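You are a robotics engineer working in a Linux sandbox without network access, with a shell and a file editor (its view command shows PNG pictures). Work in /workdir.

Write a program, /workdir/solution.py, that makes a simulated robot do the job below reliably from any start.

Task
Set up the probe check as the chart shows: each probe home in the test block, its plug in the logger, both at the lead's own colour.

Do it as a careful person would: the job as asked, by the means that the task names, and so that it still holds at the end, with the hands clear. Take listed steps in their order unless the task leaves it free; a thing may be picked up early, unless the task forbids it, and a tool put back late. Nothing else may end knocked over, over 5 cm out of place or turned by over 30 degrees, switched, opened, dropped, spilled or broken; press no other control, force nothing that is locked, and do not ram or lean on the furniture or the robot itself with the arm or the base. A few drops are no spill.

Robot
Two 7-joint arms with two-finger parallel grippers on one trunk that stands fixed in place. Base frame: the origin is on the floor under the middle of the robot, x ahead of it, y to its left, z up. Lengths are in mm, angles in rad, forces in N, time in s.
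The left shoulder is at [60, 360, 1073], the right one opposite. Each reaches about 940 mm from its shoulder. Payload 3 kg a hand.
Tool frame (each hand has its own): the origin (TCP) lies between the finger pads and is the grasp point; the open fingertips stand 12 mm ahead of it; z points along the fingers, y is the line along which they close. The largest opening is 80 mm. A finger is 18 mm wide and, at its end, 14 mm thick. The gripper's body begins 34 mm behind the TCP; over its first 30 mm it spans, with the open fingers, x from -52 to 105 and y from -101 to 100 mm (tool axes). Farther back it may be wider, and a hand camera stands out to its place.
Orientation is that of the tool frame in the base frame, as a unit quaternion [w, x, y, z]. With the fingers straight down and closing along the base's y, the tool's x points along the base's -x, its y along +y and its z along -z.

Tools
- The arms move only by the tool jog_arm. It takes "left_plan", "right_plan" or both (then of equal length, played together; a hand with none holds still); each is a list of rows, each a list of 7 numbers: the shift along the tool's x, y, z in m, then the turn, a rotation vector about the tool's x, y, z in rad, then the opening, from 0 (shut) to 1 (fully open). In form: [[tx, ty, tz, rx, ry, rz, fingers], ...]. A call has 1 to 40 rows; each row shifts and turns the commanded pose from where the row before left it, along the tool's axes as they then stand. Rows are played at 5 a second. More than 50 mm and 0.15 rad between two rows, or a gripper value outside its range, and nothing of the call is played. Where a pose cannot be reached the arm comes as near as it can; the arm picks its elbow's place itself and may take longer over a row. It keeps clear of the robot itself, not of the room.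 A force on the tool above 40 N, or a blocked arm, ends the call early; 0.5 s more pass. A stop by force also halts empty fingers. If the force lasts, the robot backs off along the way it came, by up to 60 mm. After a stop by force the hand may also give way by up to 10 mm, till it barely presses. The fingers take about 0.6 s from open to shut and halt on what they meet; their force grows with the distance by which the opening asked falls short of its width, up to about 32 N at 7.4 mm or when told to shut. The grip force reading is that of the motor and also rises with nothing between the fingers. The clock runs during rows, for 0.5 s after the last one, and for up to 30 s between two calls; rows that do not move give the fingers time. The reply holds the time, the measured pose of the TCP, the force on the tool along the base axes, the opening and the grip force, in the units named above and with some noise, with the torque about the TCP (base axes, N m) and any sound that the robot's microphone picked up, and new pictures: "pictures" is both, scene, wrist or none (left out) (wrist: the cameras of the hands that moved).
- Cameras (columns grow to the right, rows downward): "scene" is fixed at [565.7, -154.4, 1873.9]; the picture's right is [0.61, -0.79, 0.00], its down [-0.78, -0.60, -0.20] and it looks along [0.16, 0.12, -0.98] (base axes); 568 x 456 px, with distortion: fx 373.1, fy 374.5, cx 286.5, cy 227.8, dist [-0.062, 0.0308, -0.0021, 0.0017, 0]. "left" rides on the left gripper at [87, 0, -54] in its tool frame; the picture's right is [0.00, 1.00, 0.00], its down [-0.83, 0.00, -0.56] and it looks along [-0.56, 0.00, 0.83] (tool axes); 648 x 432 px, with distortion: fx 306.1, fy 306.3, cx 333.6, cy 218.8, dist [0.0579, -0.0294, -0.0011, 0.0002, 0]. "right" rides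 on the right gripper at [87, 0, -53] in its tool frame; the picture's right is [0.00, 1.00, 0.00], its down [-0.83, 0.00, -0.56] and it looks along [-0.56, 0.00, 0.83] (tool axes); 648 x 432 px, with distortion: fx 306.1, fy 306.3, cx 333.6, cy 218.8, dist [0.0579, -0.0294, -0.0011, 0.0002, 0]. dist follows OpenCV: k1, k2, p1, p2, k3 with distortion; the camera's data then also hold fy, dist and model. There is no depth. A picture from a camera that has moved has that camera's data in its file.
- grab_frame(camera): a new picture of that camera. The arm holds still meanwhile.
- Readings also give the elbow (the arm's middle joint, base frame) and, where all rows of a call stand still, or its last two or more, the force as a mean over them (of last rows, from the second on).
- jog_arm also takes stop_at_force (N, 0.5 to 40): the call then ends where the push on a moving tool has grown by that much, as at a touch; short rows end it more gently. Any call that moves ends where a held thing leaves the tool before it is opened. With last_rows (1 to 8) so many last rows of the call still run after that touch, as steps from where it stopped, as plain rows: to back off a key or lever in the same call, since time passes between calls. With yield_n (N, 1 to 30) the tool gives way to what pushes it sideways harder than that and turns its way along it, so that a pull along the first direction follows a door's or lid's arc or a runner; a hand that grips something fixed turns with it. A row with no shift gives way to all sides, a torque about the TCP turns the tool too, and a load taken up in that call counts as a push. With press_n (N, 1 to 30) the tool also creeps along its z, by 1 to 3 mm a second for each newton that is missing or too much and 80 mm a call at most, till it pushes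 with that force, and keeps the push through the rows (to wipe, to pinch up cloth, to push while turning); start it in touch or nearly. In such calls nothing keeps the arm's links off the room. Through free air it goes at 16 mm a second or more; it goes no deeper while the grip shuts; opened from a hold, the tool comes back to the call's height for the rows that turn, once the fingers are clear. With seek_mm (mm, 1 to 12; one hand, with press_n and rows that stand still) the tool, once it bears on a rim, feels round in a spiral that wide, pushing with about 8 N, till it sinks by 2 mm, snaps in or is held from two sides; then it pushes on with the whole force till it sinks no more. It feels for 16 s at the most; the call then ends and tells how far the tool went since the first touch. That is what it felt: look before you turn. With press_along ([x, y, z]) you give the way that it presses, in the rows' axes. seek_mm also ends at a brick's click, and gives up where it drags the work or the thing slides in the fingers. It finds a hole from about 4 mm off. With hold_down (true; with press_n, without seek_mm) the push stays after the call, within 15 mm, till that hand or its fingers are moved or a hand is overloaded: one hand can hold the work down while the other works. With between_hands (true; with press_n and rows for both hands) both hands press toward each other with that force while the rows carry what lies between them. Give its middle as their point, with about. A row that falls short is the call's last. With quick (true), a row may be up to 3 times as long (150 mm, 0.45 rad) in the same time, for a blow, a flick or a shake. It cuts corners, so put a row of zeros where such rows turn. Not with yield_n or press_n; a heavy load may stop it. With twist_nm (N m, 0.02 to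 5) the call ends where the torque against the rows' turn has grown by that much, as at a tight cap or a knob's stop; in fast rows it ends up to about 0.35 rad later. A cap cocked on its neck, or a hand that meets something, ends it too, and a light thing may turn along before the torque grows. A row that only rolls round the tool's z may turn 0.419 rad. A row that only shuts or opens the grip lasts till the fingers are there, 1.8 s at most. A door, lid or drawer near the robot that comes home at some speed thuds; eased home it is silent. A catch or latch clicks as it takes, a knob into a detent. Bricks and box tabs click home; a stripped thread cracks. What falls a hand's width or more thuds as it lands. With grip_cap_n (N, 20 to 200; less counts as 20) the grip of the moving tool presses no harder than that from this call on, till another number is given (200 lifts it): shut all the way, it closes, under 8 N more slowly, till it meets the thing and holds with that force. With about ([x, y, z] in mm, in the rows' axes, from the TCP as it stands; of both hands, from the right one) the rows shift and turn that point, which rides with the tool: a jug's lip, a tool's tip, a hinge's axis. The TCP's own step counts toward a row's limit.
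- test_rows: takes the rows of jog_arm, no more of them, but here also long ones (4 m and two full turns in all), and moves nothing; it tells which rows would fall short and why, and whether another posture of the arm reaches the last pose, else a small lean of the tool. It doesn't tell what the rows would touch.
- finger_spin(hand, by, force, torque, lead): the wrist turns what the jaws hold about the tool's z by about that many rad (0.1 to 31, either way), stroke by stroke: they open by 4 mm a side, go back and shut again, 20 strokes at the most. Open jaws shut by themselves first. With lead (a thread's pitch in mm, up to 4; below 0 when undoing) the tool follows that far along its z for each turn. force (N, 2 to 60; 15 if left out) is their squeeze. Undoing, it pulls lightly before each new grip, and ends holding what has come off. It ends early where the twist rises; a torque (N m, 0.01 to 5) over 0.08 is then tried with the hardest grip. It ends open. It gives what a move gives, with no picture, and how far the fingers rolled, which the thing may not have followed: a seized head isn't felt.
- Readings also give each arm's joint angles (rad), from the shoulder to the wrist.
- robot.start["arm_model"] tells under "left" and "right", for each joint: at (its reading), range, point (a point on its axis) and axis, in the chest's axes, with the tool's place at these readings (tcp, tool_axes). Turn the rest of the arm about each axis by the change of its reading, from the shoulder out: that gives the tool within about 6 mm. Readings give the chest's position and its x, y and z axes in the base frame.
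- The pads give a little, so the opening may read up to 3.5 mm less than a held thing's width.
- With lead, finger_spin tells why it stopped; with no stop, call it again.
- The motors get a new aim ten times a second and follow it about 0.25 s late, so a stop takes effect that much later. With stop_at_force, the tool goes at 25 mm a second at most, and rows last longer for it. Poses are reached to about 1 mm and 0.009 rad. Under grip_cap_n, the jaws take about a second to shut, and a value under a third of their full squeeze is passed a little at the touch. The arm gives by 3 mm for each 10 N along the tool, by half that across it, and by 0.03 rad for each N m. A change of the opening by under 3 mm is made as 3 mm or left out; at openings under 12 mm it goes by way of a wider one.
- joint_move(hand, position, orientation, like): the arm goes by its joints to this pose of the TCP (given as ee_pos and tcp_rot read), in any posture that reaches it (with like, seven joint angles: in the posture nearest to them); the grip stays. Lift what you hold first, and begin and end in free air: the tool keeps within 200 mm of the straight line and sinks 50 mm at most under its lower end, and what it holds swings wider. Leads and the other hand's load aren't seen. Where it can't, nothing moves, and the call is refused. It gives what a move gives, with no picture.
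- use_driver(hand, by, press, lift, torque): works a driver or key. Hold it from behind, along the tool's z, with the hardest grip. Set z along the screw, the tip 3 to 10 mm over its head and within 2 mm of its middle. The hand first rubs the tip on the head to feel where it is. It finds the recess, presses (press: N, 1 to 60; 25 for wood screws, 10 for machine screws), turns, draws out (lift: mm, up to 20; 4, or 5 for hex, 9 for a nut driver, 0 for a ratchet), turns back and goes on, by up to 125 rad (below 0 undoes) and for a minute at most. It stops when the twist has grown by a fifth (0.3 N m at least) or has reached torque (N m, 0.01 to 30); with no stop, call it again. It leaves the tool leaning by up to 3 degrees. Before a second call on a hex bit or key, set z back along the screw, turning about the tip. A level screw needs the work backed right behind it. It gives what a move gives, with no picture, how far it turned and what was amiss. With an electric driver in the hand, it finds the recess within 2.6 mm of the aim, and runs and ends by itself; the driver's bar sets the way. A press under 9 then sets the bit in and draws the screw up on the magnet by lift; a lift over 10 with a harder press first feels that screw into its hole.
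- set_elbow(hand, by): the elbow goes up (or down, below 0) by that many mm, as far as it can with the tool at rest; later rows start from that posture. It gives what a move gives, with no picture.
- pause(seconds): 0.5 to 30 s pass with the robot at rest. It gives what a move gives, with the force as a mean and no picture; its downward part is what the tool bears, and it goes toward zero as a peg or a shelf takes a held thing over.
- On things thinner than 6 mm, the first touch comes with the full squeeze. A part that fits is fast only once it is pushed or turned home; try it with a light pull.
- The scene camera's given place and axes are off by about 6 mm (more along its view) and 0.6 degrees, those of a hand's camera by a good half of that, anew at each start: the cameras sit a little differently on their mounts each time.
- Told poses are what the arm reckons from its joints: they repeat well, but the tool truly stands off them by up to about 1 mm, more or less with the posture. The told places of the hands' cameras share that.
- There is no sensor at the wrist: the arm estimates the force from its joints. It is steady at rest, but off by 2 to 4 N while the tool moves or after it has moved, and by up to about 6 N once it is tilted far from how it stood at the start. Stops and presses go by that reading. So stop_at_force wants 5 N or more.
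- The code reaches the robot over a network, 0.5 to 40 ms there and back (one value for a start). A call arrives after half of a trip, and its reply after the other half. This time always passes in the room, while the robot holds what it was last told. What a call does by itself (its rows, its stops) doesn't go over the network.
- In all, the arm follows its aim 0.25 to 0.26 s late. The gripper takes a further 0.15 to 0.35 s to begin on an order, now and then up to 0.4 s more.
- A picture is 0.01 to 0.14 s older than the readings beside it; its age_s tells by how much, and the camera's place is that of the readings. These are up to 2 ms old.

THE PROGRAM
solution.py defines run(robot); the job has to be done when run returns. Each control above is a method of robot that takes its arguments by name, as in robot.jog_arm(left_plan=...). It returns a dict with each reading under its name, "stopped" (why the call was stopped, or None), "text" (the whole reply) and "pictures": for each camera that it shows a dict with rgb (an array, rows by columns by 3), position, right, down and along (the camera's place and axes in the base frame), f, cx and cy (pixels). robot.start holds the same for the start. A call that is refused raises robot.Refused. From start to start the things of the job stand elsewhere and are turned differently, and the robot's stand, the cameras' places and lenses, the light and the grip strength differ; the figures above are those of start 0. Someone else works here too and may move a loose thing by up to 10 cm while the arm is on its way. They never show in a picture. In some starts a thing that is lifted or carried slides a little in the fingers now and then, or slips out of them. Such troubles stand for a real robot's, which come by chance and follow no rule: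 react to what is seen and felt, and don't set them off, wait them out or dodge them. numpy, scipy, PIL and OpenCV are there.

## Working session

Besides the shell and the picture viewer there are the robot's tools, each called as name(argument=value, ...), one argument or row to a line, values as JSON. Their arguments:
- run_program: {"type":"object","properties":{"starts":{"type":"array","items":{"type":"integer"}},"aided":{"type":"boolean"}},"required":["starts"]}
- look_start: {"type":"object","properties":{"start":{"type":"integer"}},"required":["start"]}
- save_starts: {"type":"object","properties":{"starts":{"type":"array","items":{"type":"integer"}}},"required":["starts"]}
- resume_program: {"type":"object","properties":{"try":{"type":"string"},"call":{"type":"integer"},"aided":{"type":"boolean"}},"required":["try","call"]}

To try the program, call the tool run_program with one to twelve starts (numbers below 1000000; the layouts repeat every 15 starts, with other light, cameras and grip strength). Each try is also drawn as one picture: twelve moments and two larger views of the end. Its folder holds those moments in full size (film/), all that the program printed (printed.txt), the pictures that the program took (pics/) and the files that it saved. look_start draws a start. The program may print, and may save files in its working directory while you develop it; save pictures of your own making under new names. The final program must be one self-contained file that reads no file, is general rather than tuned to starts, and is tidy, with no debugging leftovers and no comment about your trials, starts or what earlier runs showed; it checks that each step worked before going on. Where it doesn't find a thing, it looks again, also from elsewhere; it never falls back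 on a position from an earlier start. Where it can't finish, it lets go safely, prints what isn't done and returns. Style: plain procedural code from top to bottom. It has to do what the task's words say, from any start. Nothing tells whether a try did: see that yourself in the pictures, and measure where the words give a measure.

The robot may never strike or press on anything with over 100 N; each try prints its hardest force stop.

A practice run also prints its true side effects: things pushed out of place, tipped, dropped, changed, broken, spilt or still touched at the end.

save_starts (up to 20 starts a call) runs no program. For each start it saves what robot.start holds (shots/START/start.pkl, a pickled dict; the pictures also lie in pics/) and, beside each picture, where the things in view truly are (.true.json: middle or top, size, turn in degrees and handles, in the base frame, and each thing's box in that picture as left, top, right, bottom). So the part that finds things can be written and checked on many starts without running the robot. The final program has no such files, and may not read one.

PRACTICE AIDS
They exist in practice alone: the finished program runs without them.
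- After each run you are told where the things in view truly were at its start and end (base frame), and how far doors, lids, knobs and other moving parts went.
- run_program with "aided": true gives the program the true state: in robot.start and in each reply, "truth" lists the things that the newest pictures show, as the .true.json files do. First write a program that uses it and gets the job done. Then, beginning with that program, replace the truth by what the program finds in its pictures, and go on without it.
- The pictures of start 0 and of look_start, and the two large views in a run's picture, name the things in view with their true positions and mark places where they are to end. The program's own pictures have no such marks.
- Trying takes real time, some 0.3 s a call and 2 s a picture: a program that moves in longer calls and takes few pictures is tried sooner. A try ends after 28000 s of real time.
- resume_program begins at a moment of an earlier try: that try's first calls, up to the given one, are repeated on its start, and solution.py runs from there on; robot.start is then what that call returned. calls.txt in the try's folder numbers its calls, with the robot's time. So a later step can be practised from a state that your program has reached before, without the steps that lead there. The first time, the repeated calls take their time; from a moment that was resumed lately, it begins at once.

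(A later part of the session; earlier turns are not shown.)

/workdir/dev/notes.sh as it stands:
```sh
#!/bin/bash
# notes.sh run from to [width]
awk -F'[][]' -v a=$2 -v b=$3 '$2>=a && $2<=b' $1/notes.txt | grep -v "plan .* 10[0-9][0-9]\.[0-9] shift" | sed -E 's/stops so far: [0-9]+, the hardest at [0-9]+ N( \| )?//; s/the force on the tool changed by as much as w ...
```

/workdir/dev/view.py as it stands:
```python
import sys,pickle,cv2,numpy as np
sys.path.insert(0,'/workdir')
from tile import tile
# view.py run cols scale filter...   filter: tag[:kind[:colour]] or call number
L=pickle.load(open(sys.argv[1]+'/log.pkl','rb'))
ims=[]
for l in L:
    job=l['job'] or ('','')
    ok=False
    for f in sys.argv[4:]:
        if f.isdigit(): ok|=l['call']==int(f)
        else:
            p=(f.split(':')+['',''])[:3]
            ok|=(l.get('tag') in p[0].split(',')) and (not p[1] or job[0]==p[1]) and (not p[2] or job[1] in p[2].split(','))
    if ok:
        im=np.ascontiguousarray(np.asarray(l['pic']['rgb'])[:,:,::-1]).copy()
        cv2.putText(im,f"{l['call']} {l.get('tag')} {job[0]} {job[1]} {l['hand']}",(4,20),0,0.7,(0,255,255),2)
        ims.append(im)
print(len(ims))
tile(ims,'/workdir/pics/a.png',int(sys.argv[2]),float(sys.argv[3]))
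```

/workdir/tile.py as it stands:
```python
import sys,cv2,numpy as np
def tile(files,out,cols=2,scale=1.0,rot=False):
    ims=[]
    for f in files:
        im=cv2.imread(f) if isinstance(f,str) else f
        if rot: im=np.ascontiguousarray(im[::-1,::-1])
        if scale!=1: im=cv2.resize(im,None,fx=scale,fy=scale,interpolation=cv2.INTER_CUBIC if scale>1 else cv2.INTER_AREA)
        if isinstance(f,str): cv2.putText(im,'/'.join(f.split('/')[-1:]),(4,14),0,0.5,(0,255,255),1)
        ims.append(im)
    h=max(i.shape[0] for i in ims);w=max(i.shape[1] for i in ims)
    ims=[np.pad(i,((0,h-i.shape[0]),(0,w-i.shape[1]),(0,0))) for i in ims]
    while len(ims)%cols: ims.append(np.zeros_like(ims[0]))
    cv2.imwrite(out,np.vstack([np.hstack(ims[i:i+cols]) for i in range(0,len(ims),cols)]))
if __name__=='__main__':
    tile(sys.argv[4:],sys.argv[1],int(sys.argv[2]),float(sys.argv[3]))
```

View /workdir/pics/a.png

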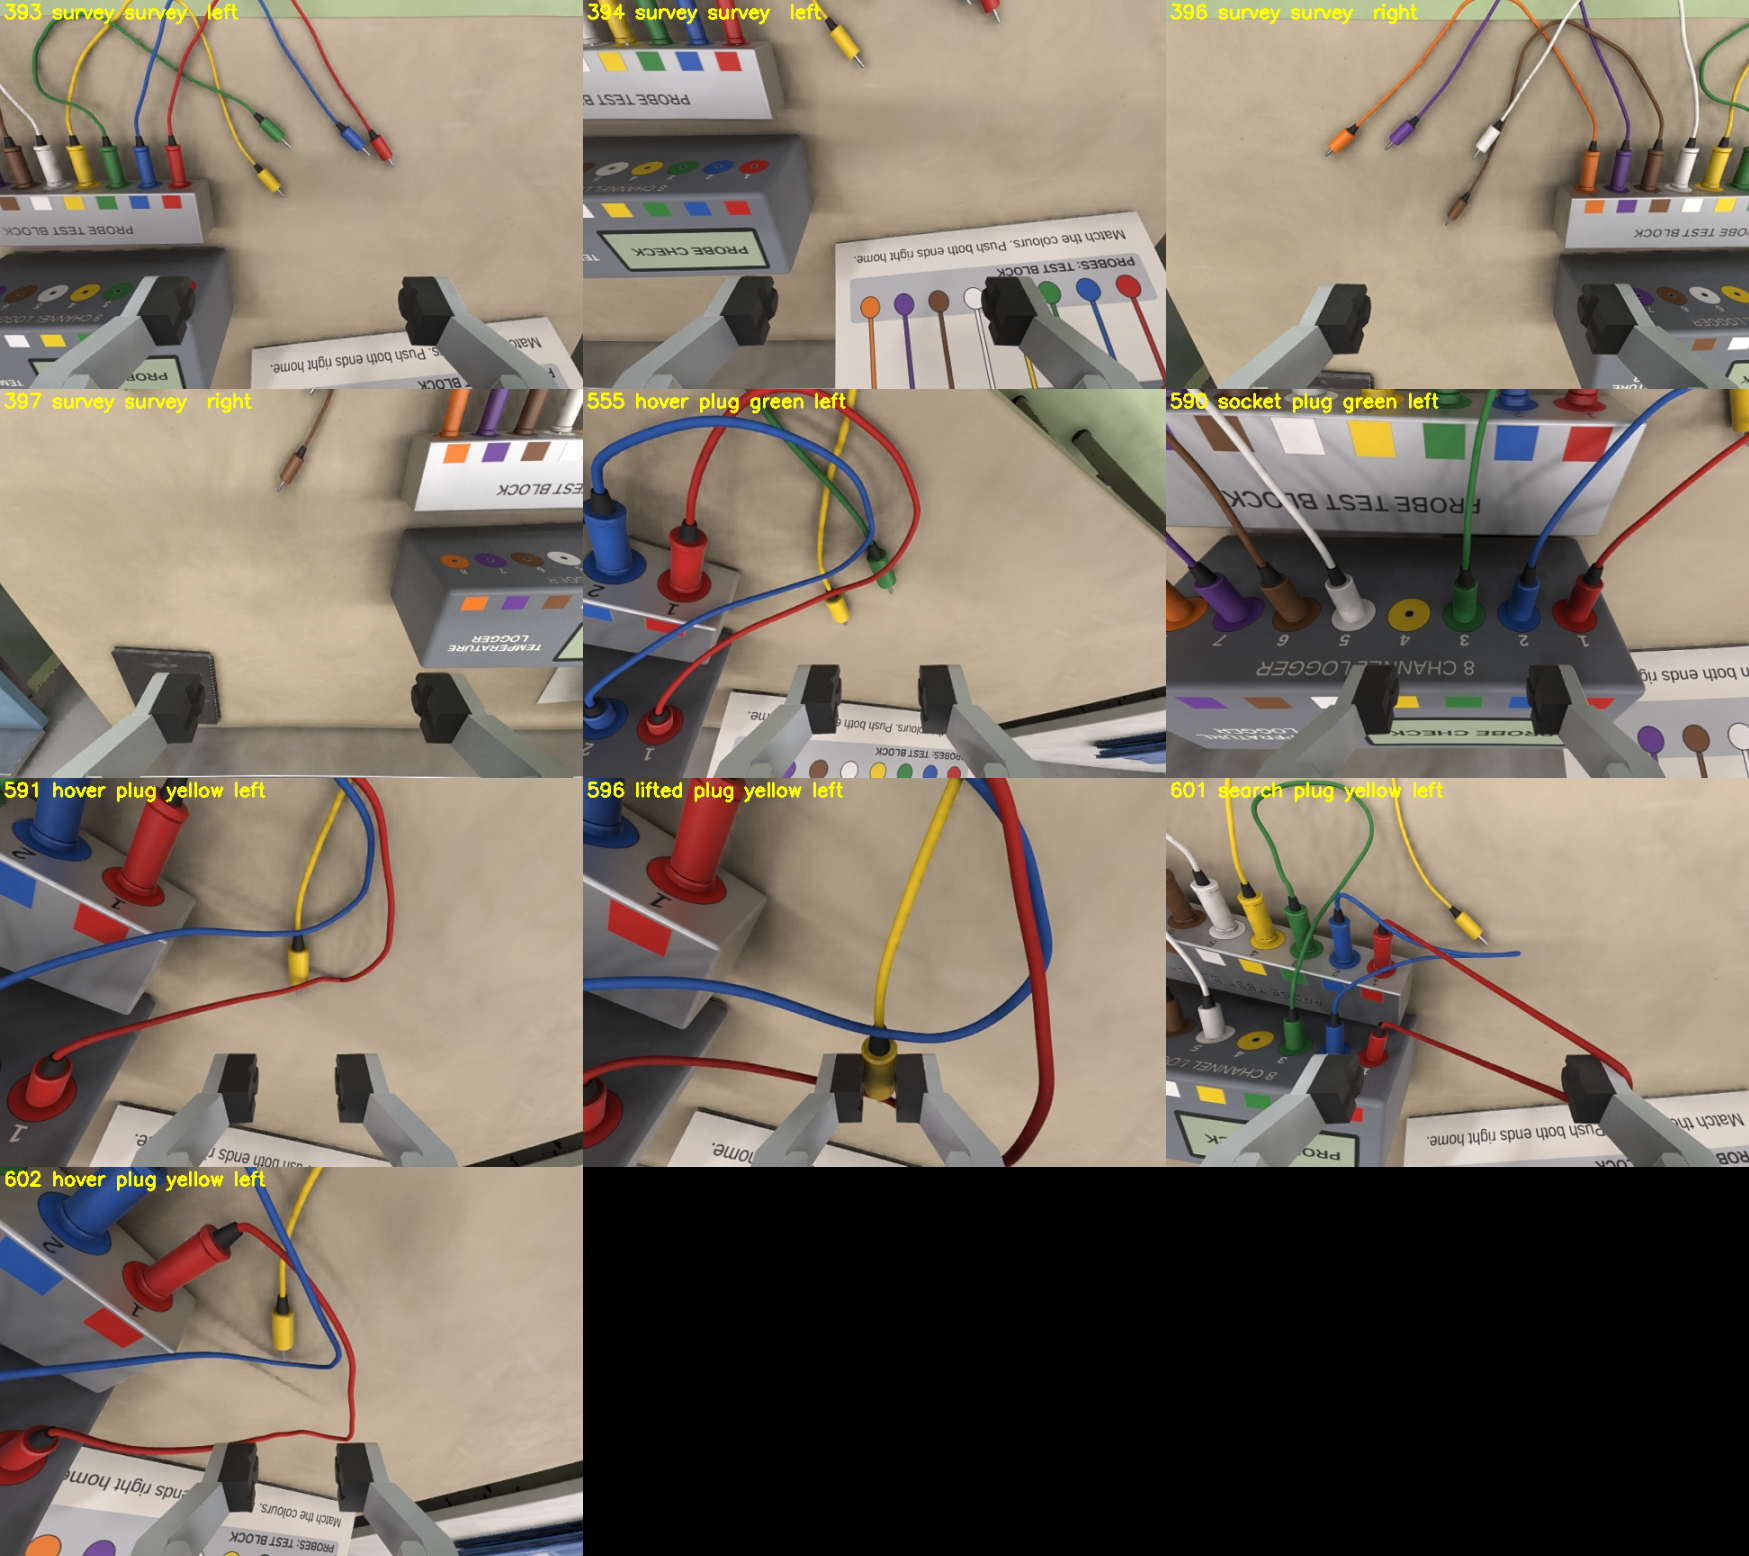

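```bash
cd /workdir && dev/notes.sh runs/019_start48 425 442 170 | grep -v "plan left";  python dev/view.py runs/019_start48 3 0.8 survey:survey $(seq 426 484)
```

```text
[425] r 1014.0 [733.5 92.7 881.9] [-3. 11.8 -0.] err [-0.3 -0.4 0.4] F [3.7, -2.0, 0.1] o 49.7 
[425] row (([-0.09, 0.11, -0.15, -0.]), 316)
[425] in socket white plug -0.5 [0. 0.] [750.7 92.41 819.58] 0.99
[425] ===== plug brown 1014.0
[425] plan right 0.0 shift -2.5 slant 0 [-33. 12. 0.] open 23 depth 8.4 room 19 spare 158 True
[426] r 1020.3 [676. -154. 837.9] [-32.8 11.9 -0.1] err [-0.6 -0.4 0.1] F [3.4, -2.4, -0.4] o 29.7 
[427] r 1023.5 [702.6 -164. 920.4] [-0.2 -9.9 -0.1] err [-0.3 0.2 0.4] F [2.7, -0.2, 0.7] o 79.9 
[427] plan right 0.0 shift -2.5 slant 0 [-33. 12. 0.] open 23 depth 8.4 room 19 spare 158 True
[428] r 1027.0 [705.5 -165.6 940.4] [-0.2 -9.9 -0.1] err [0.5 -0.1 0.4] F [2.1, 0.4, -1.7] o 79.9 
[429] r 1029.6 [619.8 -130.8 969.9] [0.3 -10.2 0.3] err [-0.2 -0.6 -0.1] F [2.3, -0.9, 0.4] o 79.9 
[430] r 1032.2 [749.8 -169.9 970.4] [0.3 -9.9 -0.1] err [-0.2 0.3 0.4] F [3.7, -2.3, 0.9] o 79.9 
[431] r 1035.4 [581. 51.1 940.6] [-0.5 -10.2 -0.] err [1. 1.3 0.6] F [4.0, -1.4, -0.9] o 79.9 
[432] r 1037.7 [713.6 30.1 996.7] [0.3 -9.8 -0.1] err [-46.4 0.3 -3.3] F [2.9, -2.2, -0.7] o 79.9 right hand out of reach, approached as far as the arm can: row 4 (row 4:
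[433] r 1041.8 [658.7 -209.1 940.4] [69.7 -9.9 0.2] err [-1.3 1.1 0.4] F [2.3, -0.5, -0.2] o 79.9 
[434] r 1045.6 [660.6 -360.3 1000.5] [0.5 -9.9 0.2] err [0.6 -0.1 0.5] F [4.0, -2.0, 0.5] o 79.9 
[435] r 1048.7 [390.2 -448.2 1029.8] [-0.1 0.1 -0.2] err [0.2 1.8 -0.2] F [3.0, -1.9, -0.6] o 79.9 
[436] l 1051.2 [620.3 309.2 971.1] [0.1 -10. 0.] err [0.3 -0.6 1.1] F [0.2, -0.2, 1.9] o 79.7 
[437] l 1053.7 [749.6 349.9 969.8] [0.1 -10. 0.] err [-0.4 0.1 -0.2] F [0.4, 0.1, 2.1] o 79.7 
[438] l 1056.8 [578.6 130.4 940.9] [-0.3 -9.9 -0.] err [-1.4 0.6 0.9] F [-0.3, 0.4, 1.8] o 79.7 
[439] l 1059.8 [760.5 149.4 999.5] [0.1 -10.1 -0.1] err [0.5 -0.4 -0.5] F [0.3, 0.9, 2.1] o 79.7 
[440] l 1064.1 [660.4 390.8 940.] [-70. -10.2 0.2] err [0.4 1. 0.] F [0.4, 0.4, 1.7] o 79.7 
[441] l 1067.7 [660.4 539.5 998.7] [-0.3 -10.2 -0.3] err [0.4 -0.3 -1.3] F [0.3, -0.1, 2.3] o 79.7 
[442] l 1070.2 [389.6 449.5 1028.4] [0.2 0.5 0.3] err [-0.4 -0.5 -1.6] F [0.2, -0.5, 1.9] o 79.7 
43
```

View /workdir/pics/a.png

```text
read_image /workdir/pics/a.png failed: ret.returncode=1, ret.stderr=b'convert: the picture is 1554x5190 pixels; each side may be at most 4096\n'
```

```bash
cd /workdir && dev/notes.sh runs/019_start48 443 484 170 | grep -v "plan " | grep -v "o 79\.[0-9] $"; python dev/view.py runs/019_start48 3 0.85 survey:survey 426 427 443 445 $(seq 446 458) 477 478 483
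```

```text
[444] r 1082.5 [571.2 -74. 838.2] [51. 11.9 0.1] err [0.2 0.8 0.4] F [2.6, -1.8, -1.2] o 30.5 
[444] hover [586.29 -70.65 742. 0.55 0.]
[445] r 1084.7 [573.2 -78.7 813.6] [31.5 12.3 0.4] err [-0.2 -0.1 0.3] F [2.1, -0.8, -0.5] o 20.5 
[446] r 1086.0 [580.7 -74.2 775.6] [31.7 12.1 -0.1] err [0.6 0.2 -0.5] F [5.1, -1.6, -1.3] o 20.5 
[447] r 1087.7 [583.7 -72.7 753.9] [31.7 12.1 -0.1] err [-0.3 -0.7 0.8] F [4.9, -3.2, 1.9] o 20.0 
[448] r 1089.5 [582.8 -71.6 753.7] [31.7 11.9 0.1] err F [2.0, -0.2, 3.4] o 0.0 
[448] spot [688. -110. 743.] 14.4
[449] r 1095.0 [688.5 -111.2 773.2] [31.2 12. -0.1] err [0.5 -1.2 0.2] F [2.7, -1.4, -0.2] o 0.0 
[450] r 1096.2 [688.5 -111.4 772.9] [31.2 12. -0.1] err F [2.7, -1.2, -0.7] o 0.0 
[451] r 1098.0 [688.5 -111.3 773.] [31.2 12. -0.1] err F [2.7, -1.2, -0.8] o 30.0 
[452] r 1099.3 [679.1 -116.8 822.3] [31.2 12. -0.1] err [-0.4 -0.2 0.4] F [4.5, -1.8, -0.5] o 30.0 
[454] r 1107.8 [753.8 -93.6 837.4] [39.5 18.1 4.1] err [1.1 0.3 -0.3] F [4.7, -0.6, -0.7] o 30.5 
[457] r 1122.6 [787.2 -33.5 963.2] [18.7 12.2 -0.1] err [0.1 0.6 0.] F [3.2, -0.4, -1.0] o 30.5 heard: thud
[457] hover [816. -33.95 742. 0. 0.]
[476] l 1208.7 [580.9 -18.1 837.3] [2.9 12.1 0.] err [1.8 1.1 -0.5] F [1.9, 0.3, 0.7] o 30.0 
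[476] hover [676.11 -5.59 788.25 -0.29 0.]
[477] l 1212.8 [661.6 8.9 885.3] [-46.2 11.9 -0.2] err [-0.5 -0.3 1.3] F [1.5, 0.4, 2.3] o 30.0 
[477] hover [676.77 -7.32 788.25 -0.45 0.]
[478] l 1214.9 [664.1 12. 858.4] [-55.7 18. 0.2] err [0.2 0.5 -0.1] F [2.0, -0.3, 2.2] o 30.0 
[479] l 1216.2 [670.7 1.3 821.7] [-56. 18.2 -0.2] err [0.2 -0.5 -0.7] F [1.1, 0.1, 0.6] o 30.0 
[480] l 1218.0 [673.8 -3.6 800.] [-55.6 17.7 0.1] err [-0.5 0.2 0.1] F [0.2, 1.6, 3.3] o 30.0 
[481] l 1219.7 [673.7 -3.6 800.2] [-55.6 17.7 0.1] err F [0.7, 0.6, 2.6] o 1.9 
[481] spot [568. -118. 743.] 14.0
[482] l 1225.3 [568.2 -118.2 772.9] [-55.5 18.3 -0.1] err [0.2 -0.2 -0.1] F [0.2, -1.3, 1.8] o 1.9 
[483] l 1226.4 [568.2 -118.1 773.1] [-55.5 18.2 -0.] err F [0.4, -1.4, 2.0] o 1.9 
[484] l 1228.2 [568.1 -118.2 773.2] [-55.5 18.2 -0.] err F [0.4, -1.5, 1.9] o 29.7 
16
```

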